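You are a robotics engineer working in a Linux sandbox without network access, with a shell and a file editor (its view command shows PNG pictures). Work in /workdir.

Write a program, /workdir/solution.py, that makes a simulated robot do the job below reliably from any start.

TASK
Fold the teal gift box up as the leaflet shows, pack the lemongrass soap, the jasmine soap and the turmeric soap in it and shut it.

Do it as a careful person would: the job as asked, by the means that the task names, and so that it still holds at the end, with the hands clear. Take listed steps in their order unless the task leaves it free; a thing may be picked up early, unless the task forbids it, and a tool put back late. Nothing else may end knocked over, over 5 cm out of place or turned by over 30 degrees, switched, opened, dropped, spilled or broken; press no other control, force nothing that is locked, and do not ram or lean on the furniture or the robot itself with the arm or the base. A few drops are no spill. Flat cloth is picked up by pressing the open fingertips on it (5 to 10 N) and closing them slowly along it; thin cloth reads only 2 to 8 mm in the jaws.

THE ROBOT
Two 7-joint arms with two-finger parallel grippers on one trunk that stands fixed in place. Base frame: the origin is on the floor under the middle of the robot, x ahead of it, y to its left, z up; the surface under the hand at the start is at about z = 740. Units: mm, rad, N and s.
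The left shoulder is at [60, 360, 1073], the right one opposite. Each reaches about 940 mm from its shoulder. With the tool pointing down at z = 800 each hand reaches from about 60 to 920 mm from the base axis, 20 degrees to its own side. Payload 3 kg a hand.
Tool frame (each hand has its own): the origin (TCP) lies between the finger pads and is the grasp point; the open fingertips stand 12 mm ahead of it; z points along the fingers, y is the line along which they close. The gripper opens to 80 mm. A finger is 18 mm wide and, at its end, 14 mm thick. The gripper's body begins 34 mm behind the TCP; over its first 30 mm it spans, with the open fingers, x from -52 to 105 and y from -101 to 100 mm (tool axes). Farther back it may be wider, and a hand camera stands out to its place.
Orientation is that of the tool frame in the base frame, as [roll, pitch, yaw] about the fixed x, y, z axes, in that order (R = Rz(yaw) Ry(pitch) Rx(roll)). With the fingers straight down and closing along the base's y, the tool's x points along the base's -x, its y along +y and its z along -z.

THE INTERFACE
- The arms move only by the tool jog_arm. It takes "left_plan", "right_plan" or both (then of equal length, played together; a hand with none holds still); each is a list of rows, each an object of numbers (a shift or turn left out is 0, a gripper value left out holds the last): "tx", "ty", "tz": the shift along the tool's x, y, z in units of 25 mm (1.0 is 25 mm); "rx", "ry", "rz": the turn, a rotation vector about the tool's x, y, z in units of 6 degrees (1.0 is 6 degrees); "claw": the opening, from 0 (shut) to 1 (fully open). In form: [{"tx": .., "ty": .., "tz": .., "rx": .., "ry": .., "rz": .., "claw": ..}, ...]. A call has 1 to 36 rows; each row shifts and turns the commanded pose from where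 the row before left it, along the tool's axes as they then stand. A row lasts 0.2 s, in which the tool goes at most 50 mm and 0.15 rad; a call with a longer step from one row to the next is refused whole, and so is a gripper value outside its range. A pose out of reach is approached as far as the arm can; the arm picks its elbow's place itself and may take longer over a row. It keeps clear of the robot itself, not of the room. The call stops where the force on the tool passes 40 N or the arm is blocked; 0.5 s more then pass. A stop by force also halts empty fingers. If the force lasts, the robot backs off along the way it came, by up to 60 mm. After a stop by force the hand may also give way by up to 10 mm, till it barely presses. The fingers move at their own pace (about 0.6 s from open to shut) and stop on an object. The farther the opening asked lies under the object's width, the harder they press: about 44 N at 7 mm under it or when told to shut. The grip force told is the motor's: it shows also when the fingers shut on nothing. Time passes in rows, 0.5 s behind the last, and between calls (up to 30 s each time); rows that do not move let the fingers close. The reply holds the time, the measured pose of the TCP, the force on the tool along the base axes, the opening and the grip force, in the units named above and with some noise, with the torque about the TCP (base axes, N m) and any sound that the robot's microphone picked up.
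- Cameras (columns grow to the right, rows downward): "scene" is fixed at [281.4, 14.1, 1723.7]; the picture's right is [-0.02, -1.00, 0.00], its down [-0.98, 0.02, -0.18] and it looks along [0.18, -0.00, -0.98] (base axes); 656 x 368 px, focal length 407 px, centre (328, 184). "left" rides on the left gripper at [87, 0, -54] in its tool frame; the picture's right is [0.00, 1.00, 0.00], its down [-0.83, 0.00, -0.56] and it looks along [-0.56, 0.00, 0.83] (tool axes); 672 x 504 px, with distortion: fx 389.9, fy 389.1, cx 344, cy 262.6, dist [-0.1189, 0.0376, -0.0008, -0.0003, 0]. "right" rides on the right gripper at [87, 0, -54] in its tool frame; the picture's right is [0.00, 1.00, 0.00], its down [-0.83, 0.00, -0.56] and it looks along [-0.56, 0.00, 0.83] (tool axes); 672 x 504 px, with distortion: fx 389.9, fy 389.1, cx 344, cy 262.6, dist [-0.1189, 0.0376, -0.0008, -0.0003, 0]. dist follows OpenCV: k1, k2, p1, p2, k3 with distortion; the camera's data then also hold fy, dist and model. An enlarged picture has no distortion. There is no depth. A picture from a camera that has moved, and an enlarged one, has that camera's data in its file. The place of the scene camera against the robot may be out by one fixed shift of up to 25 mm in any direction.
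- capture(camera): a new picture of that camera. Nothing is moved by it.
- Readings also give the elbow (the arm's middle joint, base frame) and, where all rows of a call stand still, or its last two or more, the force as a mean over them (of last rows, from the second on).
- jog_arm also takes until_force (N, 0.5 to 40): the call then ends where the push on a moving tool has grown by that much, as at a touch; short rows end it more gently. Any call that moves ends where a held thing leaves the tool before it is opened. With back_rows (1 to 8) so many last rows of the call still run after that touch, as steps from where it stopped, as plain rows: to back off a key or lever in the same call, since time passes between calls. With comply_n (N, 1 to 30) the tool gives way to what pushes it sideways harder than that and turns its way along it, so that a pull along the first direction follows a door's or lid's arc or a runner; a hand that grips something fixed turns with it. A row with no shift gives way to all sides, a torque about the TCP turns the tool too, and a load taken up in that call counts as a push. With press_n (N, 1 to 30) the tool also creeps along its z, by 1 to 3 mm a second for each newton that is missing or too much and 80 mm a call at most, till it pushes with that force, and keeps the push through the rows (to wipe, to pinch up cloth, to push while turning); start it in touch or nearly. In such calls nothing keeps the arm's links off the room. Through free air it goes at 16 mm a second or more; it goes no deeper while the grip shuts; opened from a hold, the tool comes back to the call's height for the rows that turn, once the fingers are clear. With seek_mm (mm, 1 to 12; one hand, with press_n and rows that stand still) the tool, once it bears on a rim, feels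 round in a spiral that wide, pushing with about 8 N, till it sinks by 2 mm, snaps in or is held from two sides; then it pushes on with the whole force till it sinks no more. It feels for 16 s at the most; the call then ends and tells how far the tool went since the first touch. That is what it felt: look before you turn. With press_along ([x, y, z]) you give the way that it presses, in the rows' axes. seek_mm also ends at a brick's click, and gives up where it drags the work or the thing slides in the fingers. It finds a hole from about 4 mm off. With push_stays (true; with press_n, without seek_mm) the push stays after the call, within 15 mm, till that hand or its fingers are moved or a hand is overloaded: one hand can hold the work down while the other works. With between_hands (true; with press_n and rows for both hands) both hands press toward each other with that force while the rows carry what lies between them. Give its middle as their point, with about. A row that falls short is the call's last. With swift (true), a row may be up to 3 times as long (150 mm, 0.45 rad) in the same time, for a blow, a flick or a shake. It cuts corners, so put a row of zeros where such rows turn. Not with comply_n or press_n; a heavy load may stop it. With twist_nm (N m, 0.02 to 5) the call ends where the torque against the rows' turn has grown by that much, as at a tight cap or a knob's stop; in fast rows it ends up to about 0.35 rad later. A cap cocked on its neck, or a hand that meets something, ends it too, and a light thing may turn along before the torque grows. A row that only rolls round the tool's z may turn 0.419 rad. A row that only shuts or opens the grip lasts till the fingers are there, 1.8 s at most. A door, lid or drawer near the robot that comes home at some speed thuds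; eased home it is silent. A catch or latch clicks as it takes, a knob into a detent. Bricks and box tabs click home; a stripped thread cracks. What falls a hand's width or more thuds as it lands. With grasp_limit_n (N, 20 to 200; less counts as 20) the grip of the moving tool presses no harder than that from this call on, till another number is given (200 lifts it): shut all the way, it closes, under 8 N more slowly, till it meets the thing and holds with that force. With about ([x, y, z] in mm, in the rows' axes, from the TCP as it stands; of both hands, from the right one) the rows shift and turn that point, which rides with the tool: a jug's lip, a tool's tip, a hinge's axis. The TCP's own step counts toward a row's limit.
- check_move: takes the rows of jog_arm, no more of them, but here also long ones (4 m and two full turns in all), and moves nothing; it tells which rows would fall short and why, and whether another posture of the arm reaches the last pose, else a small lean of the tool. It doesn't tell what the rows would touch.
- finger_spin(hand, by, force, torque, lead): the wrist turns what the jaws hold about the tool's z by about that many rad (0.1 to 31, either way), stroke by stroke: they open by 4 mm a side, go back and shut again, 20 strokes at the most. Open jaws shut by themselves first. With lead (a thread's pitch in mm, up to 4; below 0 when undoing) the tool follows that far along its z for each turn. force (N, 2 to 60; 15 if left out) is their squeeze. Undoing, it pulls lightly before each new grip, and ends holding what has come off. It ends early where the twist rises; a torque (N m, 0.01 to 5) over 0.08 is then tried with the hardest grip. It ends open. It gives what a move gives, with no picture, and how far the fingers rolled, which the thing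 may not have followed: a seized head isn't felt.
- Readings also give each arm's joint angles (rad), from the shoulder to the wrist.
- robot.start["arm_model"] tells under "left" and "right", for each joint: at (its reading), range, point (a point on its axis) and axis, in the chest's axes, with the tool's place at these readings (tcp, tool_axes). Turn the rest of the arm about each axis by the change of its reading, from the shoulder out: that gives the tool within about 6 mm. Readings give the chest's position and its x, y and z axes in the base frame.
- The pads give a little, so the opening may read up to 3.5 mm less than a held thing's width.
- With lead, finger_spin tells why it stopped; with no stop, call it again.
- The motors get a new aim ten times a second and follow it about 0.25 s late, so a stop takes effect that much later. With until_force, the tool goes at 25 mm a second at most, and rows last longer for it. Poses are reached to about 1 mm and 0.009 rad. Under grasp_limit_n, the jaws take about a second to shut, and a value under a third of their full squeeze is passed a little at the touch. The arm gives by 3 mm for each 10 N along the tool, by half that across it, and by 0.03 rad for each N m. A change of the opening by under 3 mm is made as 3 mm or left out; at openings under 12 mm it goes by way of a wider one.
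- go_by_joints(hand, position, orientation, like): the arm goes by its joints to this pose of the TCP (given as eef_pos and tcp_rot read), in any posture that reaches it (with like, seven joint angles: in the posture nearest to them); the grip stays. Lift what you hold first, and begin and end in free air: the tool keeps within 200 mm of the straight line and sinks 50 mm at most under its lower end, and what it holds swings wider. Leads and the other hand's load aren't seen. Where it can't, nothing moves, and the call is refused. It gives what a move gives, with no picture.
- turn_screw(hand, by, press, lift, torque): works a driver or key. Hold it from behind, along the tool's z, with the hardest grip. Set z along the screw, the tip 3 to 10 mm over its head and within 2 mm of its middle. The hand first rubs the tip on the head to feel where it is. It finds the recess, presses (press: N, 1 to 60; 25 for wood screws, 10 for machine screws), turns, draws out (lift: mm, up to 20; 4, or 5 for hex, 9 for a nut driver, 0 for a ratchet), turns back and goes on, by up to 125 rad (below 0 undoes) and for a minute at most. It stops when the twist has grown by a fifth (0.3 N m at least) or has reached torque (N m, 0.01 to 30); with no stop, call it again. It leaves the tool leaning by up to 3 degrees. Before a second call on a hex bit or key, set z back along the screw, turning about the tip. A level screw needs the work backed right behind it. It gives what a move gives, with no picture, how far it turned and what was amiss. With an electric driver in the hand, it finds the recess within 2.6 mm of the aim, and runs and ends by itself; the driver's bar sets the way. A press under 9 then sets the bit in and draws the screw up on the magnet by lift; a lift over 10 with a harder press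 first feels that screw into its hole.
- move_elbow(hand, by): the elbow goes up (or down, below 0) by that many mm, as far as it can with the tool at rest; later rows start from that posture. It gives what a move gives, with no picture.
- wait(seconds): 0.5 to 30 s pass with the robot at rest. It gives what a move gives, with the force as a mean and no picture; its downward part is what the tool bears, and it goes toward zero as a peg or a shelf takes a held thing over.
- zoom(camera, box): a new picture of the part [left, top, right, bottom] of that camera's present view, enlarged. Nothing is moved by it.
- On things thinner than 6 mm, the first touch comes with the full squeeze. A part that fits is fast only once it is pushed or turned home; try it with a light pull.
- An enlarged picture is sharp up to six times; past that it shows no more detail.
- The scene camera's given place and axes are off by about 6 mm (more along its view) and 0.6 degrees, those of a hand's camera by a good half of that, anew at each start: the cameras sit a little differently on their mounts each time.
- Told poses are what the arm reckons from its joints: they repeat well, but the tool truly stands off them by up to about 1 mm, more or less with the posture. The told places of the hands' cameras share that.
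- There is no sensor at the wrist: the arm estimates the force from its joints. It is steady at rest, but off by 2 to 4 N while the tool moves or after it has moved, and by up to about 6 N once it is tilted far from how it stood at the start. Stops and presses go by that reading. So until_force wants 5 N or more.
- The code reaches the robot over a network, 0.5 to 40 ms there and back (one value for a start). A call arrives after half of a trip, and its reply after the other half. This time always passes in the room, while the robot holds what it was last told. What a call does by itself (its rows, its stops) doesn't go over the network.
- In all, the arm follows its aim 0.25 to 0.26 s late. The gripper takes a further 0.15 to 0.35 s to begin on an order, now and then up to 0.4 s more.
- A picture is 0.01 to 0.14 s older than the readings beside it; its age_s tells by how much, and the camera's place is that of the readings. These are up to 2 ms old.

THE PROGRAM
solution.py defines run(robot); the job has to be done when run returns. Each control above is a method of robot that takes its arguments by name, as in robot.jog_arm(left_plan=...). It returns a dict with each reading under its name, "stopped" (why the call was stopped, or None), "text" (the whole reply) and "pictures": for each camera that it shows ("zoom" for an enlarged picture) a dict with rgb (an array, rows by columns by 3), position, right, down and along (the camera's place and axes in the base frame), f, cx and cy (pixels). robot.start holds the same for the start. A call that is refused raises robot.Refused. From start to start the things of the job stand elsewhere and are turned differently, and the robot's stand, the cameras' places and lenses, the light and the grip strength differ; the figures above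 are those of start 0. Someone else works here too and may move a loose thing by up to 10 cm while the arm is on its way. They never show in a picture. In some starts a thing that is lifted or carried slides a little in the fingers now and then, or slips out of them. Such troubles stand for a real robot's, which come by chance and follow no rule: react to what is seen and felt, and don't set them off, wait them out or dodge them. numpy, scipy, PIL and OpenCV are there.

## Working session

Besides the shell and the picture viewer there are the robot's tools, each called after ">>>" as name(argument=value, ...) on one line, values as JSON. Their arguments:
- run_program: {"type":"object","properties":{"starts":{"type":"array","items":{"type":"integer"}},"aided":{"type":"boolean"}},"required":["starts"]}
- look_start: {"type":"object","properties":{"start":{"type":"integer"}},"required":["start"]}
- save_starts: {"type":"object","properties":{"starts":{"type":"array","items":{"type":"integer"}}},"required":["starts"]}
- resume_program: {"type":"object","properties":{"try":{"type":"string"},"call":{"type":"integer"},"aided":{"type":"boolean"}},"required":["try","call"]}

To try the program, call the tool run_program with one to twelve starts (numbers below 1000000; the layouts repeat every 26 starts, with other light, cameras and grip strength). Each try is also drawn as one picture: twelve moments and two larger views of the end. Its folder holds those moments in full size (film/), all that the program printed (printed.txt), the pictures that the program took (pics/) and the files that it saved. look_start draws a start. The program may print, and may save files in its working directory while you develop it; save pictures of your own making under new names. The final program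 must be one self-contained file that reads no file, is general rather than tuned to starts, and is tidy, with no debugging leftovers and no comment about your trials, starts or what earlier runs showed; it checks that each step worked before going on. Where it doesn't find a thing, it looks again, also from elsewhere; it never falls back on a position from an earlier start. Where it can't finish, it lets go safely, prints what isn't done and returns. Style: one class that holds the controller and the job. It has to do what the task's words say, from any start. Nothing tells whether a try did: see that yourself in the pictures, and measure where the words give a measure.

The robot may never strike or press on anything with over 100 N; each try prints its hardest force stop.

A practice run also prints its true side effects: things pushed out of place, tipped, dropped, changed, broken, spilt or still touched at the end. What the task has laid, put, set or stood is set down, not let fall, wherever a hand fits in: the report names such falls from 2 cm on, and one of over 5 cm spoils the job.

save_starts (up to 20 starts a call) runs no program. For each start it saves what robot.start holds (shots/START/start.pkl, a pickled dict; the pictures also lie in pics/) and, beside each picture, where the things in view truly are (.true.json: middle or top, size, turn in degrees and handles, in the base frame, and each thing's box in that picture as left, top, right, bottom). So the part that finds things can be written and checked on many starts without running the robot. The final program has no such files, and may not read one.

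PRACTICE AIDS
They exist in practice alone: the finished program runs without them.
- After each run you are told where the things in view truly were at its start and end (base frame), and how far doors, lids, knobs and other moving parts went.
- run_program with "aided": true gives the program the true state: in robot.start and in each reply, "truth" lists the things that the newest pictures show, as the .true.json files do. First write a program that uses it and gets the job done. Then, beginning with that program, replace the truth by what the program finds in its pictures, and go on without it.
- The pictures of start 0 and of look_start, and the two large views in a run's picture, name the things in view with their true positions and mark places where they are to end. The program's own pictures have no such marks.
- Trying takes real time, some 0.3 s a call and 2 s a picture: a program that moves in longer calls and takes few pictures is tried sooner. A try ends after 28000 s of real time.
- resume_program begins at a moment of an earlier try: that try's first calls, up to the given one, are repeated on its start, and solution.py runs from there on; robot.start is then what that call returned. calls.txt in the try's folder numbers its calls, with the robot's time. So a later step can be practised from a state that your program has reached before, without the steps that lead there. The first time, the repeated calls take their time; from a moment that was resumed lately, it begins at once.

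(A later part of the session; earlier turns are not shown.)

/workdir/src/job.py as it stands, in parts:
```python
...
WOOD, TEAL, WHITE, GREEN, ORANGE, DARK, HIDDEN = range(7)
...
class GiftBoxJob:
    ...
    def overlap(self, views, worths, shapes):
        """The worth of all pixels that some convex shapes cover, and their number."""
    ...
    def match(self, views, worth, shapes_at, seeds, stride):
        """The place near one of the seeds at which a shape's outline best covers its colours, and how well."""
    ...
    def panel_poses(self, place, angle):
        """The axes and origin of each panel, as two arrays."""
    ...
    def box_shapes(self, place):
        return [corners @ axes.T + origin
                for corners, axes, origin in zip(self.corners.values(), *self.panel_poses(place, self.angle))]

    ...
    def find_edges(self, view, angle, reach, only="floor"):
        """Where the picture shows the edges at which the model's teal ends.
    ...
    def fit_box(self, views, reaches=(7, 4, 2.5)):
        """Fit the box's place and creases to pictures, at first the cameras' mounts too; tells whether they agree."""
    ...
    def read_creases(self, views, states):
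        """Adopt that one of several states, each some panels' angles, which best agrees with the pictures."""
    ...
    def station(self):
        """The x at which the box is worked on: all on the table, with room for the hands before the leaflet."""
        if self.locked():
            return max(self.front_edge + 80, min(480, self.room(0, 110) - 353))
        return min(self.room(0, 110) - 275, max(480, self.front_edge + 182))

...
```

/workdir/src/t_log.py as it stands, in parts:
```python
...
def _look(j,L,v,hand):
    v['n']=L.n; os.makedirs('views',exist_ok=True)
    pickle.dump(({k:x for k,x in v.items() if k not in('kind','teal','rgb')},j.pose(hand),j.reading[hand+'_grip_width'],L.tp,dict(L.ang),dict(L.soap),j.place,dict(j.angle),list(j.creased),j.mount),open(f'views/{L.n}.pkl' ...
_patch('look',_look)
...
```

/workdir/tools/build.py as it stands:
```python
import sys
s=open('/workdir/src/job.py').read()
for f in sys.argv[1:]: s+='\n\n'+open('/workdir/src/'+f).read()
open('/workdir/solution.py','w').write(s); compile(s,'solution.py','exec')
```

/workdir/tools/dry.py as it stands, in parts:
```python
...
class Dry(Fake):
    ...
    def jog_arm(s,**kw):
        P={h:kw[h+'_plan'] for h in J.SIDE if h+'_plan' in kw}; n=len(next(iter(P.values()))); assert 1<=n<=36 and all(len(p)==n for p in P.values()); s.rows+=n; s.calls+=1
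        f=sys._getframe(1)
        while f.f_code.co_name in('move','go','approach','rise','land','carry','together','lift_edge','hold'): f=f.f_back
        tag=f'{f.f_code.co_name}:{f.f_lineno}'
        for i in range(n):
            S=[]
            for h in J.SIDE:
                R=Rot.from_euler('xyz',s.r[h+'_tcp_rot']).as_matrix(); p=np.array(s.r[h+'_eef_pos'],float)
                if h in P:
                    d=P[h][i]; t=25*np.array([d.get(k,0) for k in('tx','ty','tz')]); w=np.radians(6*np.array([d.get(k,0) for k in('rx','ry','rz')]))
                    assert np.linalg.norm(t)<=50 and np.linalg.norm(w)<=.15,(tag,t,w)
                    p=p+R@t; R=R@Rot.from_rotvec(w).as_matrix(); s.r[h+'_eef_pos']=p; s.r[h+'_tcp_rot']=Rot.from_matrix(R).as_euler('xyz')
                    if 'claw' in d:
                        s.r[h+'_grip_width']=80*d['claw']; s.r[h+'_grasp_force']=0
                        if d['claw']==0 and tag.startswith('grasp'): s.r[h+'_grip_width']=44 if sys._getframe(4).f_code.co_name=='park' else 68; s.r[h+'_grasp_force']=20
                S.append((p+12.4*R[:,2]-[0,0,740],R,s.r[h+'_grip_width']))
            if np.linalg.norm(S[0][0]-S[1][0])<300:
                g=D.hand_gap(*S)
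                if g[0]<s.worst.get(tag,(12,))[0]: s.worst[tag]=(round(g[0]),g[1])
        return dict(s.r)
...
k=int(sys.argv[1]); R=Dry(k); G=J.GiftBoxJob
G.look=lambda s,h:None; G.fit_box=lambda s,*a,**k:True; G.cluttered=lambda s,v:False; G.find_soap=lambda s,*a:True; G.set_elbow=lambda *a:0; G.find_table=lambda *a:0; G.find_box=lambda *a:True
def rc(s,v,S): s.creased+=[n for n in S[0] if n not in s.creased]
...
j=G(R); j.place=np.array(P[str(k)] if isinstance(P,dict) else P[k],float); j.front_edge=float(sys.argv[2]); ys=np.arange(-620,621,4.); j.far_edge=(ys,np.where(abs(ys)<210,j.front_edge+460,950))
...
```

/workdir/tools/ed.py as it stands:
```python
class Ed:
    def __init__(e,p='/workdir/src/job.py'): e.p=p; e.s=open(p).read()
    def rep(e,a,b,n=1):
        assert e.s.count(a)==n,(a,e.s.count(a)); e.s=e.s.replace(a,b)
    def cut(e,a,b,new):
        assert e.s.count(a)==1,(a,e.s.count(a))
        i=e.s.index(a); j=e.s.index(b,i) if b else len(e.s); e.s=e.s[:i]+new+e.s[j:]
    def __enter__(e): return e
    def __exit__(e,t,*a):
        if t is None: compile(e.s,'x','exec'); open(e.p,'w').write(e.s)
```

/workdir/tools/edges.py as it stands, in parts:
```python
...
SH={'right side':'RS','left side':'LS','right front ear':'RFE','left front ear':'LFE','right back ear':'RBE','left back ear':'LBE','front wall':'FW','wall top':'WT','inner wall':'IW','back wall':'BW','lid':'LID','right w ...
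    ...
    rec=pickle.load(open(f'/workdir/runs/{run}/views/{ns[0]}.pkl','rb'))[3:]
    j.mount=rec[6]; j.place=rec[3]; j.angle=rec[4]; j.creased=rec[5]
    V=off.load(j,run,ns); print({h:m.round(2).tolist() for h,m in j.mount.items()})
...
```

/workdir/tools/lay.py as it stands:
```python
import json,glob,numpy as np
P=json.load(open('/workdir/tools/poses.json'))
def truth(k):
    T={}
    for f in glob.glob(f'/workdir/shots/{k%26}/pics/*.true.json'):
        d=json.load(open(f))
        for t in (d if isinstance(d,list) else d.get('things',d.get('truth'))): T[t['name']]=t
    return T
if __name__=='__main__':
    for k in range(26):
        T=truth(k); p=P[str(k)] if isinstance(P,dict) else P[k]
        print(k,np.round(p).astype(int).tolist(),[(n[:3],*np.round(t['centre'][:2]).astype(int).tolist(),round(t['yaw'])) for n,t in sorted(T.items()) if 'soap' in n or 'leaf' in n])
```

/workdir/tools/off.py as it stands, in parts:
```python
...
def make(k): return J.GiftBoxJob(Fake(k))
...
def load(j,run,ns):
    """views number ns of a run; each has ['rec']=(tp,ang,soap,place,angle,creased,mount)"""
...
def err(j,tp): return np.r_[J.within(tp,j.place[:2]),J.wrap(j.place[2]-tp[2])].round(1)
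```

```bash
cd /workdir; n=$(grep -n "=== 15" runs/066_start0/log.txt | cut -d: -f1); sed -n "$n,\$p" runs/066_start0/log.txt | cut -c1-260 | head -90; cat tools/off.py
```

```text
=== 15 shut the lid (call 413)
414 898s approach:222<close_lid:1132 R[226.5 -22.4 180.2]a-90 F[2 -2 2] w80/0 s53y401 err[0.5 -0.6 0.1] 
415 899s approach:227<close_lid:1132 R[226.9 -21.4 177.3]a-90 F[2 -2 2] w80/0 s53y401 err[0.5 -0.6 0.1] 
416 903s approach:222<close_lid:1133 L[-94.9 0.1 110.2]a180 F[2 0 2] w70/0 s-15y243 err[0.5 -0.7 0.1] 
417 904s approach:227<close_lid:1133 L[-95.3 -0.4 90.0]a180 F[2 0 1] w70/0 s-21y212 err[0.5 -0.7 0.1] 
   fit [418, 419] False [(20, 35), (118, 218)] [360.2 -0.3 -0.3] err[0.5 -0.7 0.1] LBE80/86 WT74/86 BW47/46
420 906s let_go:309<shut:1153 R[226.1 -21.7 196.8]a-90 F[1 -1 0] w80/0 s54y403 err[0.5 -0.7 0.1] 
421 910s let_go:309<shut:1153 L[-95.4 -0.1 180.1]a180 F[1 0 0] w78/0 s-20y302 err[0.5 -0.7 0.1] 
   LET GO
422 915s shut:1154<run:1196 L[-95.4 0.0 180.0]a180 F[1 0 0] w78/0 s-20y302 R[226.2 -21.8 196.8]a-90 F[1 -1 1] w80/0 s54y403 err[0.5 -0.7 0.1] 
423 917s stand_back:287<overview:555 L[-95.6 -0.2 250.0]a179 F[1 0 1] w78/0 s-22y355 R[226.4 -21.9 249.8]a-90 F[2 -2 0] w80/0 s54y402 err[0.6 -0.6 0.1] 
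424 918s set_elbow:270<stand_back:290 L[-95.1 -0.5 249.6]a180 F[1 0 3] w78/0 s-1y394 R[226.2 -21.7 249.7]a-90 F[2 -2 1] w80/0 s54y401 err[0.6 -0.6 0.1] 
425 921s set_elbow:270<stand_back:290 L[-95.2 -0.4 249.8]a180 F[1 1 3] w78/0 s-1y394 R[227.3 -20.5 250.6]a-90 F[0 -1 -0] w80/0 s1y261 err[0.6 -0.6 0.1] 
426 925s stand_back:291<overview:555 L[188.1 380.3 400.4]a90 F[0 -1 2] w78/0 s30y489 R[191.9 -378.9 400.1]a-90 F[2 -2 1] w80/0 s3y372 err[0.2 -0.3 -0.3] 
429 927s stand_back:291<overview:555 L[188.7 200.2 400.3]a90 F[-1 1 2] w78/0 s10y373 R[191.0 -198.2 399.8]a-90 F[1 -3 1] w80/0 s-0y336 err[0.5 -0.6 0.0] 
   fit [427, 428, 430, 431] True [(52, 67), (308, 330)] [360.0 0.2 -0.2] err[0.3 -0.2 0.1] RS92/89 LBE80/86 WT74/86 RW93/90 BW47/46
   read BW 48/46.2 LID 0/0.7 FL 54/51.0
   fit [427, 428, 430, 431] True [(57, 64), (320, 343)] [359.4 0.2 -0.2] err[-0.3 -0.1 0.1] RS92/89 LBE80/86 WT74/86 FL54/51 LID1/1
432 932s approach:222<stand_by:282 L[29.8 129.6 180.0]a90 F[1 -0 2] w78/0 s17y426 err[-0.2 -0.2 0.1] 
433 937s set_elbow:270<stand_by:283 L[29.9 129.7 179.6]a90 F[0 -0 1] w78/0 s49y545 R[191.6 -199.1 399.8]a-90 F[1 -1 2] w80/0 s-0y336 err[-0.2 -0.2 0.1] 
434 939s approach:222<stand_by:282 R[30.6 -130.3 179.0]a-90 F[1 -2 1] w80/0 s-1y344 err[-0.2 -0.1 0.1] 
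435 943s set_elbow:270<stand_by:283 L[29.7 129.7 179.5]a90 F[-0 1 2] w78/0 s49y545 R[31.0 -129.2 180.5]a-90 F[0 -0 1] w80/0 s49y544 err[-0.2 -0.1 0.1] 
   fit [436, 437] True [(120, 137), (335, 350)] [360.0 -0.1 -0.2] err[0.4 -0.4 0.1] LBE80/86 WT74/86 LID1/1
   read BW 48/46.2 LID 0/0.7 FL 54/51.0
   fit [436, 437] True [(118, 140), (336, 352)] [359.9 -0.1 -0.3] err[0.3 -0.4 0.0] LBE82/86 WT73/86 LID1/1
438 946s approach:222<close_lid:1132 R[226.2 -21.6 179.8]a-90 F[1 -3 2] w80/0 s54y403 err[0.3 -0.4 0.1] 
439 947s approach:227<close_lid:1132 R[226.2 -21.3 176.9]a-90 F[1 -2 2] w80/0 s54y403 err[0.3 -0.4 0.1] 
440 951s approach:222<close_lid:1133 L[-94.4 0.6 109.8]a180 F[2 1 1] w70/0 s-15y243 err[0.3 -0.5 0.1] 
441 952s approach:227<close_lid:1133 L[-94.8 0.0 89.7]a180 F[2 1 2] w70/0 s-21y212 err[0.3 -0.5 0.1] 
   fit [442, 443] True [(23, 34), (136, 212)] [361.5 -0.0 -0.2] err[1.9 -0.4 0.1] LBE82/86 WT74/86 LID0/1
444 956s close_lid:1135<shut:1153 L[-71.0 0.0 12.7]a180 F[1 -1 0] w70/0 s-35y118 err[-0.1 -0.4 0.1] 
445 962s close_lid:1136<shut:1153 R[97.1 -21.4 109.2]a-90 F[3 -2 1] w80/0 s56y431 err[-0.1 -0.4 0.1] RBE90 BW91 LID9
446 965s close_lid:1137<shut:1153 R[37.0 -21.5 60.7]a-90 F[2 -3 5] w80/0 s60y432 err[-0.2 -0.4 0.2] LBE90 LID54
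447 967s close_lid:1138<shut:1153 L[-119.4 22.7 69.8]a180 F[3 0 1] w0/34 s-30y199 err[0.1 -0.2 0.6] 
448 968s close_lid:1139<shut:1153 R[30.7 -21.3 49.1]a-90 F[2 -1 4] w80/0 s61y433 err[1.1 0.1 0.6] LID63
449 970s close_lid:1140<shut:1153 L[-70.5 22.1 79.6]a180 F[2 1 1] w0/34 s-30y183 err[1.4 -0.1 0.5] 
450 971s together:1129<close_lid:1143 L[-69.6 21.7 72.3]a180 F[1 -0 2] w0/34 s-30y175 R[29.8 -21.1 47.1]a-90 F[2 -2 4] w80/0 s60y433 err[1.4 0.1 0.5] LID65 FL55
451 972s together:1129<close_lid:1143 L[-65.3 22.2 68.0]a180 F[0 0 3] w0/34 s-31y168 R[30.7 -21.1 47.0]a-90 F[2 -2 2] w80/0 s60y432 err[0.8 -0.2 0.7] BW87 LID71 FL62
452 973s together:1129<close_lid:1143 L[-61.8 22.5 63.3]a180 F[-2 0 3] w0/34 s-31y162 R[30.3 -21.3 47.6]a-90 F[4 -2 0] w80/0 s60y433 err[0.7 -0.4 1.0] FL76
453 975s together:1129<close_lid:1143 L[-56.7 22.6 61.1]a179 F[-4 1 4] w0/34 s-31y157 R[30.6 -21.8 48.0]a-90 F[5 -3 -1] w80/0 s60y433 err[1.1 -0.1 1.4] BW84 LID74 FL89
454 976s together:1129<close_lid:1143 L[-51.6 22.0 59.8]a179 F[-5 0 3] w0/34 s-31y154 R[31.0 -21.8 48.5]a-91 F[6 -3 -0] w80/0 s60y433 err[0.4 -5.0 5.4] FL99
455 977s together:1129<close_lid:1143 L[-51.0 21.6 60.1]a179 F[-5 1 3] w0/34 s-31y154 R[30.6 -21.7 48.1]a-91 F[7 -3 0] w80/0 s60y433 err[1.1 -5.0 5.6] FL101
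456 978s together:1129<close_lid:1143 L[-52.4 22.2 53.7]a179 F[-4 1 3] w0/34 s-32y148 R[28.9 -21.6 46.6]a-90 F[6 -3 0] w80/0 s59y434 err[1.3 -5.2 5.7] LID75
457 979s together:1129<close_lid:1143 L[-54.8 22.1 47.8]a179 F[-3 1 4] w0/34 s-33y144 R[27.5 -21.6 44.9]a-90 F[4 -2 3] w80/0 s58y434 err[1.7 -5.1 5.9] LID78 FL99
458 980s together:1129<close_lid:1143 L[-55.9 22.5 46.6]a179 F[-3 0 2] w0/34 s-33y143 R[27.1 -21.2 43.8]a-91 F[3 -3 4] w80/0 s58y434 err[1.7 -5.1 5.9] FL98
459 981s together:1129<close_lid:1143 L[-57.0 22.5 46.6]a179 F[-3 0 -0] w0/34 s-33y144 R[27.2 -20.8 43.4]a-90 F[4 -3 8] w80/0 s57y433 err[1.5 -5.2 5.9] FL94
460 982s together:1129<close_lid:1143 L[-57.7 22.8 47.6]a179 F[-3 0 0] w0/34 s-32y145 R[26.9 -21.0 42.5]a-90 F[5 -2 8] w80/0 s56y434 err[1.2 -5.2 6.1] BW85 LID81 FL90
461 986s close_lid:1144<shut:1153 L[-110.1 149.9 129.8]a109 F[1 -0 2] w0/34 s25y490 err[2.3 -4.8 6.2] LID83
462 987s close_lid:1146<shut:1153 R[25.4 -21.4 38.5]a-90 F[0 -2 4] w80/0 s54y430 err[2.3 -4.8 6.2] LID87
463 989s close_lid:1146<shut:1153 R[24.5 -21.3 36.0]a-90 F[2 -3 3] w80/0 s52y425 err[2.3 -4.8 6.2] LID90 FL88
464 990s close_lid:1146<shut:1153 R[24.6 -21.2 34.2]a-90 F[2 -3 4] w80/0 s51y423 err[2.3 -4.8 6.2] LW94 LID93 FL86
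465 991s close_lid:1146<shut:1153 R[24.3 -21.1 33.3]a-90 F[2 -3 5] w80/0 s50y421 err[2.3 -4.8 6.2] BW87
466 998s close_lid:1147<shut:1153 L[-109.7 149.9 129.8]a110 F[1 0 2] w0/34 s25y489 R[24.7 -21.3 32.4]a-90 F[2 -2 4] w80/0 s50y421 err[2.3 -4.8 6.2] LID95 FL85
467 1001s close_lid:1148<shut:1153 R[41.1 -21.8 80.1]a-90 F[2 -2 0] w80/0 s55y440 err[2.3 -4.8 6.2] 
468 1006s shut:1154<run:1196 L[-109.8 149.9 129.8]a110 F[1 1 2] w0/34 s25y489 R[40.9 -21.7 79.9]a-90 F[2 -2 0] w80/0 s55y439 err[2.3 -4.8 6.2] 
469 1009s approach:222<stand_by:282 L[30.1 130.8 180.2]a90 F[-0 1 2] w80/0 s28y469 err[2.3 -4.8 6.2] 
470 1015s set_elbow:270<stand_by:283 L[29.0 130.1 180.2]a90 F[-0 0 2] w80/0 s49y544 R[40.9 -21.6 79.9]a-90 F[2 -2 2] w80/0 s55y439 err[2.3 -4.8 6.2] 
471 1018s approach:222<stand_by:282 R[30.5 -129.7 180.0]a-90 F[1 -1 0] w80/0 s49y544 err[2.3 -4.7 6.1] 
   fit [472, 473] True [(124, 163), (243, 247)] [359.8 3.9 -6.2] err[0.2 -1.0 0.1] LBE81/89 RBE86/89 WT73/86 FL88/85 LID94/95
   read BW 88/86.9 LID 48/94.7 FL 54/84.6
   fit [472, 473] True [(84, 111), (228, 285)] [359.6 3.7 -6.1] err[0.0 -1.3 0.2] LBE81/89 RBE86/89 WT72/86 FL54/85 LID44/95
474 1021s approach:222<close_lid:1132 R[226.1 -22.5 180.3]a-96 F[0 -2 2] w80/0 s53y423 err[0.2 -1.3 0.2] 
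475 1022s approach:227<close_lid:1132 R[226.2 -22.5 177.8]a-96 F[0 -2 2] w80/0 s53y423 err[0.2 -1.3 0.2] 
476 1026s approach:222<close_lid:1133 L[-94.4 0.3 109.9]a174 F[2 -0 1] w70/0 s-17y245 err[0.2 -1.3 0.2] 
477 1028s approach:227<close_lid:1133 L[-94.9 0.1 89.9]a174 F[0 -0 2] w70/0 s-23y211 err[0.2 -1.3 0.2] 
   fit [478, 479] False [(34, 41), (44, 91)] [359.6 3.7 -6.1] err[0.2 -1.3 0.2] LBE81/89 RBE86/89 WT72/86 FL54/85 LID44/95
480 1031s let_go:309<shut:1153 R[225.5 -21.9 196.7]a-96 F[0 -1 0] w80/0 s53y422 err[0.2 -1.3 0.2] 
481 1034s let_go:309<shut:1153 L[-95.3 -0.1 179.9]a174 F[2 1 1] w78/0 s-17y318 err[0.2 -1.3 0.2] 
   LET GO
482 1040s shut:1154<run:1196 L[-95.4 -0.1 180.0]a174 F[2 1 1] w78/0 s-17y318 R[226.2 -22.6 196.9]a-96 F[0 -2 0] w80/0 s53y422 err[0.2 -1.3 0.2] 
483 1041s stand_back:287<overview:555 L[-95.1 0.2 250.7]a174 F[1 1 1] w78/0 s-19y378 R[225.3 -22.2 249.8]a-96 F[1 -3 2] w80/0 s53y422 err[0.2 -1.3 0.2] 
484 1043s set_elbow:270<stand_back:290 L[-94.9 0.3 249.7]a173 F[-0 1 2] w78/0 s-1y414 R[225.7 -22.2 249.4]a-96 F[1 -1 2] w80/0 s53y422 err[0.2 -1.3 0.2] 
485 1046s set_elbow:270<stand_back:290 L[-95.2 0.1 250.1]a173 F[-0 0 1] w78/0 s-1y414 R[226.0 -23.0 250.2]a-96 F[1 -3 2] w80/0 s1y273 err[0.2 -1.3 0.2] 
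486 1049s stand_back:291<overview:555 L[149.2 394.6 400.5]a90 F[0 -1 2] w78/0 s31y493 R[229.6 -361.0 399.9]a-90 F[1 -2 -0] w80/0 s3y371 err[-0.2 -1.4 -0.1] 
489 1051s stand_back:291<overview:555 L[168.1 215.2 399.9]a90 F[-0 1 3] w78/0 s11y381 R[210.1 -182.0 400.0]a-90 F[1 -1 0] w80/0 s-0y337 err[-0.2 -1.4 -0.1] 
   fit [487, 488, 490, 491] False [(17, 45), (52, 128)] [359.6 3.7 -6.1] err[-0.2 -1.4 -0.1] LBE81/89 RBE86/89 WT72/86 FL54/85 LID44/95
   read BW 88/86.9 LID 96/94.7 FL 88/84.6
   fit [487, 488, 490, 491] True [(229, 230), (147, 152)] [357.7 4.6 -6.1] err[-2.2 -0.7 -0.1] LS95/89 RS99/89 LBE82/89 RBE86/89 FW92/89 WT72/86 RW93/90 FL88/85 LID95/95
492 1056s approach:222<drag_box:843 R[-58.3 0.7 170.3]a-96 F[1 -1 1] w26/0 s-1y303 err[-1.8 -0.6 0.2] 
493 1058s approach:227<drag_box:843 R[-58.8 0.4 89.5]a-96 F[0 -1 0] w26/0 s3y260 err[-1.8 -0.6 0.2] 
   fit [494, 495] True [(68, 69), (139, 140)] [358.6 4.3 -5.8] err[-1.0 -0.8 0.5] LS94/89 RS99/89 LBE82/89 RBE86/89 WT72/86 RW93/90 FL88/85 LID96/95
496 1061s drag_box:845<arrange:857 R[-55.5 2.3 36.1]a-96 F[2 -3 20] w8/44 s3y224 err[-2.8 -2.8 0.4] FL82
497 1064s drag_box:846<arrange:857 R[-56.9 -9.9 89.8]a-90 F[1 -1 0] w26/0 s3y266 err[-8.7 2.0 -5.1] LID96 FL81
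498 1066s stand_back:287<overview:555 L[190.9 200.2 399.8]a90 F[-0 1 3] w78/0 s12y382 R[-58.3 0.2 249.7]a-90 F[0 -1 1] w26/0 s-5y343 err[-8.2 -2.3 0.7] 
499 1069s stand_back:291<overview:555 L[190.6 200.3 400.0]a90 F[-0 1 2] w78/0 s12y382 R[190.6 -199.8 400.2]a-90 F[0 -1 0] w80/0 s-0y337 err[-8.0 -2.4 0.6] 
   fit [500, 501] True [(128, 128), (125, 130)] [366.8 0.8 -0.4] err[-0.2 -1.5 0.2] LS96/90 RS100/90 LBE81/89 RBE86/89 WT71/87 RW94/90 FL88/81 LID96/96
502 1071s approach:222<stand_by:282 L[29.5 129.7 180.3]a90 F[-0 -0 2] w78/0 s17y425 err[-0.4 -1.3 0.2] 
503 1077s set_elbow:270<stand_by:283 L[28.7 130.6 180.2]a90 F[1 0 1] w78/0 s49y544 R[184.7 -199.2 399.8]a-90 F[0 0 1] w80/0 s-0y336 err[-0.4 -1.3 0.2] 
504 1079s approach:222<stand_by:282 R[30.6 -129.0 179.8]a-90 F[2 -2 0] w80/0 s-1y339 err[-0.3 -1.4 0.2] 
505 1083s set_elbow:270<stand_by:283 L[28.6 130.5 180.2]a90 F[0 0 2] w78/0 s49y544 R[30.7 -129.2 180.2]a-90 F[1 -1 0] w80/0 s49y541 err[-0.3 -1.4 0.2] 
"""offline harness: a GiftBoxJob without robot, fed with pickled views"""
import sys,pickle,numpy as np,cv2,importlib.util,time
sys.path.insert(0,'/workdir/tools'); sys.path.insert(0,'/workdir/src')
import job as J
from lay import truth,P
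class Fake:
    Refused=RuntimeError
    def __init__(s,k): s.start=pickle.load(open(f'/workdir/shots/{k%26}/start.pkl','rb'))
def make(k): return J.GiftBoxJob(Fake(k))
def views(j,recs):
    out=[]
    for v,pose,w in recs:
        v=dict(v); j.sort_pixels(v,pose,w); out.append(v)
    return out
PAL=np.uint8([(60,110,160),(140,140,0),(255,255,255),(0,200,0),(0,128,255),(30,30,30),(128,0,128)])
def kindimg(k): return PAL[k]
def draw(j,v,place=None,angle=None,scale=1):
    im=cv2.resize(v['rgb'][...,::-1].copy(),None,fx=scale,fy=scale,interpolation=cv2.INTER_CUBIC)
    place=j.place if place is None else place; angle=j.angle if angle is None else angle
    for (n,c),ax,o in zip(j.corners.items(),*j.panel_poses(place,angle)):
        p=(j.project(v,c[len(c)//2:]@ax.T+o)+.5)*scale-.5; cv2.polylines(im,[np.int32(p*16)],True,(0,0,255),1,cv2.LINE_AA,4)
    return im
import os,glob
from PIL import Image
def load(j,run,ns):
    """views number ns of a run; each has ['rec']=(tp,ang,soap,place,angle,creased,mount)"""
    alln=sorted(int(f[:-4]) for f in os.listdir(f'/workdir/runs/{run}/views')); pics=sorted(p for p in glob.glob(f'/workdir/runs/{run}/pics/*.png') if not os.path.basename(p).startswith('000'))
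    pics=pics[len(pics)-len(alln):]
    out=[]
    for n in ns:
        v,pose,w,*rec=pickle.load(open(f'/workdir/runs/{run}/views/{n}.pkl','rb'))
        v['rgb']=np.array(Image.open(pics[alln.index(n)]).convert('RGB')); j.sort_pixels(v,pose,w); v['rec']=rec; out.append(v)
    return out
def nums(run): return sorted(int(f[:-4]) for f in os.listdir(f'/workdir/runs/{run}/views'))
def err(j,tp): return np.r_[J.within(tp,j.place[:2]),J.wrap(j.place[2]-tp[2])].round(1)
```

```bash
cd /workdir; ./py tools/edges.py 066_start0 418 419 true; cp /tmp/v.png /tmp/a.png; ./py tools/edges.py 066_start0 418 419 fit; ./py - <<'E'
import cv2,numpy as np
cv2.imwrite('/tmp/v.png',cv2.resize(np.vstack([cv2.imread('/tmp/a.png'),cv2.imread('/tmp/v.png')]),None,fx=.75,fy=.75,interpolation=3))
E
```

```text
{'left': [0.81, -3.5, -7.67, -0.26, -0.35, -0.04], 'right': [-3.97, -3.5, 3.54, -0.04, 0.06, 0.06]}
{'left': [0.81, -3.5, -7.67, -0.26, -0.35, -0.04], 'right': [-3.97, -3.5, 3.54, -0.04, 0.06, 0.06]}
True [(np.int64(21), np.int64(37)), (np.int64(120), np.int64(204))] [ 2.  -0.7  0.1]
```

View /tmp/v.png

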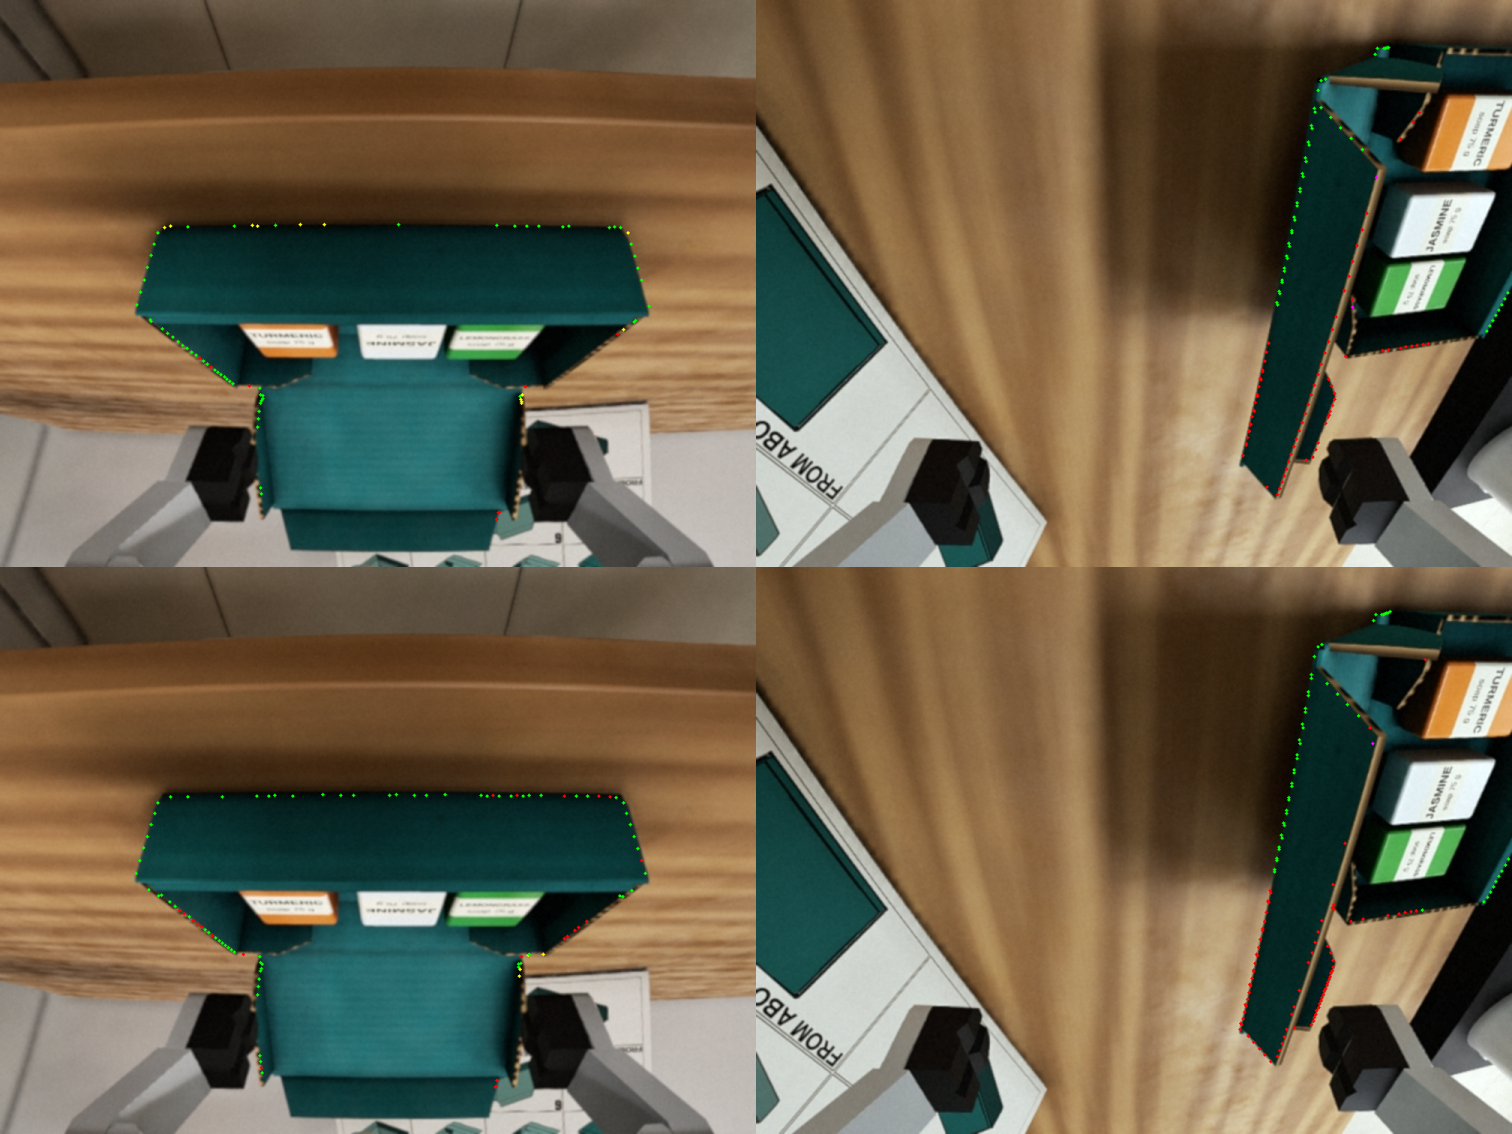

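```bash
cd /workdir; nproc; ls -d runs/*/views | tr '\n' ' '; cat > tools/fittest.py <<'E'
"""regression of fit_box / read_creases over logged runs"""
import off,sys,re,numpy as np,pickle,os
import job as J
from edges import SH
from multiprocessing import Pool
INV={v:k for k,v in SH.items()}
def cases(run):
    L=open(f'/workdir/runs/{run}/log.txt').read().split('\n'); out=[]; step=-1
    for i,l in enumerate(L):
        if l.startswith('==='): step=l.split()[1]
        m=re.match(r'   fit (\[[\d, ]*\]) (\w+)',l)
        if m and step not in('0','end'):
            ns=eval(m.group(1))
            if out and out[-1][1]==ns: continue
            rd=next((x for x in L[i+1:i+3] if x.startswith('   read')),None)
            out.append((run,ns,m.group(2),rd.split()[1] if rd else None,step))
    return out
def one(c):
    run,ns,was,rd,step=c; j=off.make(int(run.split('start')[1])); j.calibrated=True
    rec=pickle.load(open(f'/workdir/runs/{run}/views/{ns[-1]}.pkl','rb'))[3:]
    j.mount=rec[6]; j.place=rec[3]; j.angle=dict(rec[4]); j.creased=list(rec[5]); 
    if len(rec)>7: j.split=rec[7]
    V=off.load(j,run,ns); e0=off.err(j,rec[0]); ok=j.fit_box(V); ag=j.agreement; s=''
    e=off.err(j,rec[0])
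    if rd:
        S=J.FRONT_STATES if rd=='FW' else J.LID_STATES if step=='15' else [{INV[rd]:a} for a in range(0,126,3)]
        j.read_creases(V,S); s=' '.join(f"{SH[n]}{j.angle[n]:.0f}/{rec[1].get(SH[n],0):.0f}" for n in S[0])
        if max(abs(j.angle[n]-rec[1].get(SH[n],0)) for n in S[0])>6: s+=' <<<'
    return c,ok,ag,e0,e,s
if __name__=='__main__':
    C=sum((cases(r) for r in sys.argv[1:] if not r.startswith('-')),[])
    with Pool(8) as p: R=p.map(one,C)
    sh=[];E=[]
    for c,ok,ag,e0,e,s in R:
        moved=np.abs(e0).max()>12; share=min(a/b for a,b in ag if b>30) if any(b>30 for a,b in ag) else 0
        if not moved: sh.append(share); E.append(e)
        if '-v' in sys.argv or ok==moved or '<<<' in s or (not moved and (share<.68 or np.abs(e).max()>2.5)) or (moved and share>.3): print(c[0],c[1],c[4],ok,'moved' if moved else '',f'{share:.2f}',[(int(a),int(b)) for a,b in ag],e0,e,s)
    print(len(sh),'share pct',np.percentile(sh,[0,5,25,50]).round(2),'err rms',np.sqrt((np.array(E)**2).mean(0)).round(2))
E
time ./py tools/fittest.py 066_start0 066_start5 066_start22 064_start10
```

```text
2
runs/058_start0/views runs/061_start0/views runs/062_start10/views runs/062_start22/views runs/062_start25/views runs/062_start5/views runs/062_start8/views runs/063_start0/views runs/063_start10/views runs/063_start5/views runs/064_start10/views runs/065_start10/views runs/066_start0/views runs/066_start22/views runs/066_start5/views 066_start0 [122, 123] 3 True  0.87 [(278, 320), (157, 165)] [-0.1 -0.9  0.2] [ 0.3 -0.5  0.1] LBE78/86 <<<
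066_start0 [305, 306, 308, 309] 12 True  0.65 [(60, 92), (307, 326)] [ 0.2 -0.5  0.2] [ 0.8 -0.6  0.3] 
066_start0 [337, 338, 340, 341] 12 True  0.60 [(54, 90), (310, 330)] [ 0.2 -0.3  0.1] [ 0.5 -0.4  0.2] 
066_start0 [380, 381] 13 True  0.88 [(49, 56), (73, 76)] [ 0.3 -0.2  0.1] [ 0.9  3.8 -0.5] 
066_start0 [418, 419] 15 True  0.57 [(21, 37), (120, 204)] [ 0.5 -0.7  0.1] [ 2.  -0.7  0.1] 
066_start0 [442, 443] 15 True  0.65 [(24, 31), (137, 212)] [ 0.3 -0.5  0.1] [ 1.7 -0.6  0.1] 
066_start0 [472, 473] 15 True  0.76 [(186, 245), (237, 255)] [ 2.3 -4.7  6.1] [ 0.5 -2.1 -0.1] BW88/87 LID48/95 FL54/85 <<<
066_start0 [478, 479] 15 False  0.51 [(34, 40), (45, 89)] [ 0.2 -1.3  0.2] [ 0.2 -1.3  0.2] 
066_start0 [487, 488, 490, 491] 15 False  0.39 [(17, 44), (51, 127)] [-0.2 -1.4 -0.1] [-0.2 -1.4 -0.1] BW88/87 LID96/95 FL88/85
066_start0 [506, 507] 15 True  0.69 [(143, 208), (244, 258)] [-0.4 -1.4  0.3] [-0.1 -3.   0.1] BW88/87 LID96/96 FL88/81 <<<
066_start5 [216, 217] 6 True  0.96 [(210, 219), (152, 158)] [-0.9 -0.3 -0.2] [ 0.1  0.2 -0.1] RFE93/86 <<<
066_start5 [436, 437, 439, 440] 12 False  0.53 [(18, 34), (235, 243)] [-0.4 -0.1 -0.2] [-0.4 -0.1 -0.2] 
066_start5 [508, 509] 12 False  0.34 [(40, 116), (183, 320)] [ 5.  11.7  7.3] [ 5.  11.7  7.3] 
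066_start22 [98, 99, 101, 102] 1 True  0.87 [(596, 684), (553, 590)] [-0.7  0.3 -0.2] [-0.6 -0.3 -0.1] LS123/88 <<<
066_start22 [202, 203, 205, 206] 6 True  0.95 [(520, 548), (512, 521)] [ 1.5 -0.4  0.1] [-0.  -0.6  0.1] RFE114/86 <<<
066_start22 [290, 291] 9 True  0.86 [(160, 187), (144, 166)] [ 1.2 -1.   0.2] [ 2.6 -0.3  0.1] 
066_start22 [308, 309] 10 True  0.79 [(145, 184), (134, 166)] [-0.3 -0.4  0.1] [ 2.9 -0.3 -0. ] 
066_start22 [326, 327] 11 True  0.69 [(79, 115), (118, 150)] [ 0.3 -1.   0.4] [ 3.8  0.6 -0.1] 
066_start22 [337, 338] 11 True  0.81 [(116, 144), (316, 350)] [ 5.   1.1 -0. ] [ 3.5 -0.6  0.3] BW48/45
066_start22 [349, 350] 12 False  0.24 [(11, 45), (96, 123)] [ 1.8 -1.1  0.2] [ 1.8 -1.1  0.2] 
066_start22 [417, 418] 12 False  0.23 [(10, 43), (99, 133)] [ 0.4 -1.1  0.3] [ 0.4 -1.1  0.3] 
066_start22 [453, 454] 12 True  0.62 [(53, 86), (61, 93)] [-3.3 -3.1  1. ] [ 3.6 -0.6  0.1] 
066_start22 [475, 476] 13 True  0.57 [(47, 83), (64, 92)] [ 0.7 -0.7  0.2] [ 3.9 -0.2 -0. ] 
064_start10 [267, 268] 7 True  0.98 [(195, 198), (303, 306)] [-1.7 -1.4  0.1] [ 2.6 -1.2  0. ] 
064_start10 [400, 401, 403, 404] 13 False  0.52 [(46, 89), (276, 306)] [1.2 0.  0.1] [1.2 0.  0.1] 
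064_start10 [441, 442, 444, 445] 13 True  0.67 [(49, 73), (280, 293)] [1.2 0.  0.1] [ 1.3 -0.1  0. ] 
064_start10 [489, 490] 13 True  0.89 [(93, 105), (124, 131)] [-1.7 -2.3 -0.3] [ 2.9 -0.2  0.3] 
216 share pct [0.23 0.64 0.85 0.89] err rms [1.3  1.08 0.55]
real	1m22.712s
user	2m38.705s
sys	0m2.808s
```

```bash
cd /workdir; grep -n "fit \[380" runs/066_start0/log.txt; ./py - <<'E'
from ed import Ed
with Ed() as e:
    e.rep("np.float32([-0.55, 0.5, 0.5])","np.float32([-0.72, 0.5, 0.5])")
    e.rep("""    def box_shapes(self, place):
        return [corners @ axes.T + origin
                for corners, axes, origin in zip(self.corners.values(), *self.panel_poses(place, self.angle))]
""","""    def box_shapes(self, place, angle=None):
        return [corners @ axes.T + origin
                for corners, axes, origin in zip(self.corners.values(), *self.panel_poses(place, angle or self.angle))]
""")
    e.rep("""        def agreement(state):
            misses = [self.find_edges(view, {**self.angle, **state}, 4, next(iter(state)))[1] for view in views]
            return (np.exp(-(np.nan_to_num(np.concatenate(misses), nan=9) / 2) ** 2) - 0.35).sum()
""","""        worths = [np.float32(view["kind"] == TEAL) - (view["kind"] == WOOD) for view in views]

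        def agreement(state):
            angle = {**self.angle, **state}
            misses = np.concatenate([self.find_edges(view, angle, 4, next(iter(state)))[1] for view in views])
            covered = self.overlap(views, worths, self.box_shapes(self.place, angle))[0]
            return (np.exp(-(np.nan_to_num(misses, nan=9) / 2) ** 2) - 0.35).sum() + covered / 200
""")
E
time ./py tools/fittest.py 066_start0 066_start5 066_start22 064_start10
```

```text
381:   fit [380, 381] True [(47, 60), (71, 80)] [361.6 4.5 -0.7] err[1.2 4.1 -0.4] RS82/89 LBE79/86 WT75/86 BW45/46
066_start0 [122, 123] 3 True  0.92 [(338, 353), (159, 172)] [-0.1 -0.9  0.2] [ 0.4 -0.4  0.1] LBE78/86 <<<
066_start0 [151, 152] 5 True  0.96 [(315, 321), (176, 183)] [-0.4  0.2 -0. ] [ 0.1 -0.6  0.1] RBE78/86 <<<
066_start0 [418, 419] 15 True  0.78 [(35, 45), (203, 226)] [ 0.5 -0.7  0.1] [ 2.9 -0.5 -0.1] 
066_start0 [478, 479] 15 False  0.53 [(35, 41), (45, 85)] [ 0.2 -1.3  0.2] [ 0.2 -1.3  0.2] 
066_start0 [487, 488, 490, 491] 15 False  0.43 [(18, 32), (55, 128)] [-0.2 -1.4 -0.1] [-0.2 -1.4 -0.1] BW88/87 LID96/95 FL88/85
066_start0 [506, 507] 15 True  0.74 [(162, 219), (242, 258)] [-0.4 -1.4  0.3] [-0.2 -2.8  0.1] BW88/87 LID96/96 FL88/81 <<<
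066_start5 [216, 217] 6 True  0.97 [(212, 216), (153, 157)] [-0.9 -0.3 -0.2] [ 0.1  0.2 -0.1] RFE96/86 <<<
066_start5 [508, 509] 12 False  0.38 [(45, 120), (188, 327)] [ 5.  11.7  7.3] [ 5.  11.7  7.3] 
066_start22 [202, 203, 205, 206] 6 True  0.98 [(548, 553), (513, 521)] [ 1.5 -0.4  0.1] [-0.  -0.6  0. ] RFE120/86 <<<
066_start22 [308, 309] 10 True  0.95 [(178, 188), (161, 168)] [-0.3 -0.4  0.1] [ 2.7 -0.4 -0. ] 
066_start22 [326, 327] 11 True  0.88 [(99, 113), (146, 158)] [ 0.3 -1.   0.4] [ 4.3  0.8 -0.1] 
066_start22 [337, 338] 11 True  0.90 [(127, 141), (346, 367)] [ 5.   1.1 -0. ] [ 3.9 -0.3  0.1] BW48/45
066_start22 [349, 350] 12 False  0.54 [(30, 56), (129, 135)] [ 1.8 -1.1  0.2] [ 1.8 -1.1  0.2] 
066_start22 [417, 418] 12 True  0.58 [(35, 60), (133, 136)] [ 0.4 -1.1  0.3] [ 2.6 -0.6 -0.1] 
066_start22 [475, 476] 13 True  0.75 [(74, 99), (94, 105)] [ 0.7 -0.7  0.2] [ 4.1  0.2 -0.3] 
064_start10 [489, 490] 13 True  0.95 [(93, 98), (127, 132)] [-1.7 -2.3 -0.3] [ 3.3  0.5 -0.2] 
216 share pct [0.38 0.79 0.93 0.96] err rms [1.21 0.96 0.53]
real	1m31.726s
user	2m57.536s
sys	0m2.312s
```

```bash
cd /workdir; ./py - <<'E'
from ed import Ed
with Ed() as e:
    e.rep("""        if abs(place[0] - self.station()) < 9 and abs(place[1]) < 20 and abs(place[2]) < 4:
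""","""        if self.is_shut() or (np.abs(place - (self.station(), 0, 0)) < (9, 20, 4)).all():
""")
    e.rep("""        return abs(self.place[0] - self.station()) > 16 or abs(self.place[1]) > 35 or abs(self.place[2]) > 8
""","""        return not self.is_shut() and (np.abs(self.place - (self.station(), 0, 0)) > (16, 35, 8)).any()
""")
    e.rep("""            if self.angle["back wall"] > 80 and self.angle["back wall"] + self.angle["lid"] > 174:
                return
        raise RuntimeError("the lid does not stay shut")
""","""            if self.is_shut():
                return
        raise RuntimeError("the lid does not stay shut")

    def is_shut(self):
        return self.angle["back wall"] > 80 and self.angle["back wall"] + self.angle["lid"] > 174
""")
E
f=$(ls t_log.py src/t_log.py tools/t_log.py 2>/dev/null | head -1); echo $f
sed -i "s/list(j.creased),j.mount),open/list(j.creased),j.mount,j.split),open/" $f
sed -i "s/{_f(j.place)} {L.err()} \"+' '.join/{_f(j.place)} {L.err()} sp{_f(j.split)} \"+' '.join/" $f; grep -c "j.split" $f
sed -i "s/j.creased=rec\[5\]$/j.creased=rec[5]; j.split=rec[7] if len(rec)>7 else j.split/" tools/edges.py
for a in "0 280" "5 190" "22 240" "6 300" "24 400"; do echo "== $a"; timeout 200 ./py tools/dry.py $a 2>&1 | tail -8 | cut -c1-400; done
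```

```text
src/t_log.py
2
== 0 280
park turmeric [ 475. -280.   84.]
slide_box [453.  -8.  10.] 
slide_box [465.   0.   0.] 
Giving up: the lemongrass soap does not get into the box. Not done: pack the lemongrass soap; pack the jasmine soap; pack the turmeric soap; shut the lid
3242 347 {'fold_up:961': (4, 'bump/body'), 'fold_up:963': (4, 'body/bump'), 'fold_ear:982': (8, 'body/bump')}
== 5 190
While arranging things: the lemongrass soap is not in the fingers
While arranging things: the lemongrass soap is not in the fingers
While arranging things: the lemongrass soap is not in the fingers
While arranging things: the lemongrass soap is not in the fingers
While arranging things: the lemongrass soap is not in the fingers
While arranging things: the lemongrass soap is not in the fingers
Giving up: the box cannot be brought to where it is worked on. Not done: make room for the work; fold the left side; fold the right side; fold the left back ear; fold the left front ear; fold the right back ear; fold the right front ear; lock the front wall; fold the left wing; fold the right wing; fold the flap; fold the back wall; pack the lemongrass soap; pack the jasmine soap; pack the turmeri
720 87 {}
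== 22 240
While arranging things: the turmeric soap is not in the fingers
While arranging things: the turmeric soap is not in the fingers
While arranging things: the turmeric soap is not in the fingers
While arranging things: the turmeric soap is not in the fingers
While arranging things: the turmeric soap is not in the fingers
While arranging things: the turmeric soap is not in the fingers
Giving up: the box cannot be brought to where it is worked on. Not done: make room for the work; fold the left side; fold the right side; fold the left back ear; fold the left front ear; fold the right back ear; fold the right front ear; lock the front wall; fold the left wing; fold the right wing; fold the flap; fold the back wall; pack the lemongrass soap; pack the jasmine soap; pack the turmeri
943 114 {}
== 6 300
park lemongrass [ 395.  460. -185.]
slide_box [487.  35. -47.] 
slide_box [472.   0.   0.] 
slide_box [482.   0.   0.] 
Giving up: the lemongrass soap does not get into the box. Not done: pack the lemongrass soap; pack the jasmine soap; pack the turmeric soap; shut the lid
3360 358 {'fold_up:961': (4, 'bump/body'), 'fold_up:963': (4, 'body/bump'), 'fold_ear:982': (8, 'body/bump')}
== 24 400
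park lemongrass [ 515.  280. -168.]
park jasmine [ 475.  400. -178.]
slide_box [532. -50. 117.] 
slide_box [540. -44.  57.] 
slide_box [572.   0.   0.] 
slide_box [582.   0.   0.] 
Giving up: the lemongrass soap does not get into the box. Not done: pack the lemongrass soap; pack the jasmine soap; pack the turmeric soap; shut the lid
3468 380 {'fold_up:961': (4, 'bump/body'), 'fold_up:963': (4, 'body/bump'), 'fold_ear:982': (8, 'body/bump')}
```

```bash
cd /workdir; ./py - <<'E'
from ed import Ed
with Ed('tools/dry.py') as e:
    e.rep("44 if sys._getframe(4).f_code.co_name=='park' else 68","f.f_locals['span']")
    e.rep("G.find_box=lambda *a:True","G.find_box=lambda *a:True; G.lies_packed=lambda *a:True")
E
for a in "0 280" "5 190" "22 240" "6 300" "24 400" "13 200" "19 200"; do echo "== $a"; timeout 200 ./py tools/dry.py $a 2>&1 | tail -8 | cut -c1-400; done; ./py tools/build.py t_log.py t_opt.py; cat src/t_opt.py
```

```text
== 0 280
park turmeric [ 475. -280.   84.]
slide_box [453.  -8.  10.] 
slide_box [465.   0.   0.] 
The box is folded, packed and shut.
2704 275 {'fold_up:961': (4, 'bump/body'), 'fold_up:963': (4, 'body/bump'), 'fold_ear:982': (8, 'body/bump'), 'close_lid:1163': (8, 'body/bump'), 'close_lid:1164': (8, 'bump/body')}
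== 5 190
park turmeric [ 485. -300.  -19.]
slide_box [ 457.   11. -167.] 
slide_box [ 424.   46. -107.] 
slide_box [377.  35. -47.] 
slide_box [362.   0.   0.] 
slide_box [375.   0.   0.] 
The box is folded, packed and shut.
3223 331 {'fold_up:961': (4, 'bump/body'), 'fold_up:963': (4, 'body/bump'), 'fold_ear:982': (8, 'body/bump'), 'close_lid:1163': (8, 'body/bump'), 'close_lid:1164': (8, 'bump/body')}
== 22 240
park lemongrass [395. 280.  82.]
park jasmine [ 535.  280. -178.]
park turmeric [ 395. -280.  -67.]
slide_box [412.  -1.   1.] 
slide_box [425.   0.   0.] 
The box is folded, packed and shut.
2915 302 {'fold_up:961': (4, 'bump/body'), 'fold_up:963': (4, 'bump/body'), 'fold_ear:982': (8, 'body/bump'), 'close_lid:1163': (8, 'body/bump'), 'close_lid:1164': (8, 'bump/body')}
== 6 300
park lemongrass [ 395.  460. -185.]
slide_box [487.  35. -47.] 
slide_box [472.   0.   0.] 
slide_box [482.   0.   0.] 
The box is folded, packed and shut.
2832 286 {'fold_up:961': (4, 'bump/body'), 'fold_up:963': (4, 'body/bump'), 'fold_ear:982': (8, 'body/bump'), 'close_lid:1163': (8, 'body/bump'), 'close_lid:1164': (8, 'bump/body')}
== 24 400
park lemongrass [ 515.  280. -168.]
park jasmine [ 475.  400. -178.]
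slide_box [532. -50. 117.] 
slide_box [540. -44.  57.] 
slide_box [572.   0.   0.] 
slide_box [582.   0.   0.] 
The box is folded, packed and shut.
3031 308 {'fold_up:961': (4, 'bump/body'), 'fold_up:963': (4, 'body/bump'), 'fold_ear:982': (8, 'body/bump'), 'close_lid:1163': (8, 'body/bump'), 'close_lid:1164': (8, 'bump/body')}
== 13 200
park jasmine [375. 480. -60.]
park turmeric [ 495. -280. -180.]
slide_box [373. 145.  14.] 
slide_box [373.  15.  14.] 
slide_box [372.   0.   0.] 
slide_box [385.   0.   0.] 
The box is folded, packed and shut.
3138 322 {'fold_up:961': (4, 'bump/body'), 'fold_up:963': (4, 'bump/body'), 'fold_ear:982': (8, 'body/bump'), 'close_lid:1163': (8, 'body/bump'), 'close_lid:1164': (8, 'bump/body')}
== 19 200
park jasmine [ 495.  360. -187.]
park turmeric [ 395. -320. -105.]
slide_box [376. -84. -24.] 
slide_box [376.  20. -24.] 
slide_box [372.   0.   0.] 
slide_box [385.   0.   0.] 
The box is folded, packed and shut.
3118 321 {'fold_up:961': (4, 'bump/body'), 'fold_up:963': (4, 'body/bump'), 'fold_ear:982': (8, 'body/bump'), 'close_lid:1163': (8, 'body/bump'), 'close_lid:1164': (8, 'bump/body')}
```

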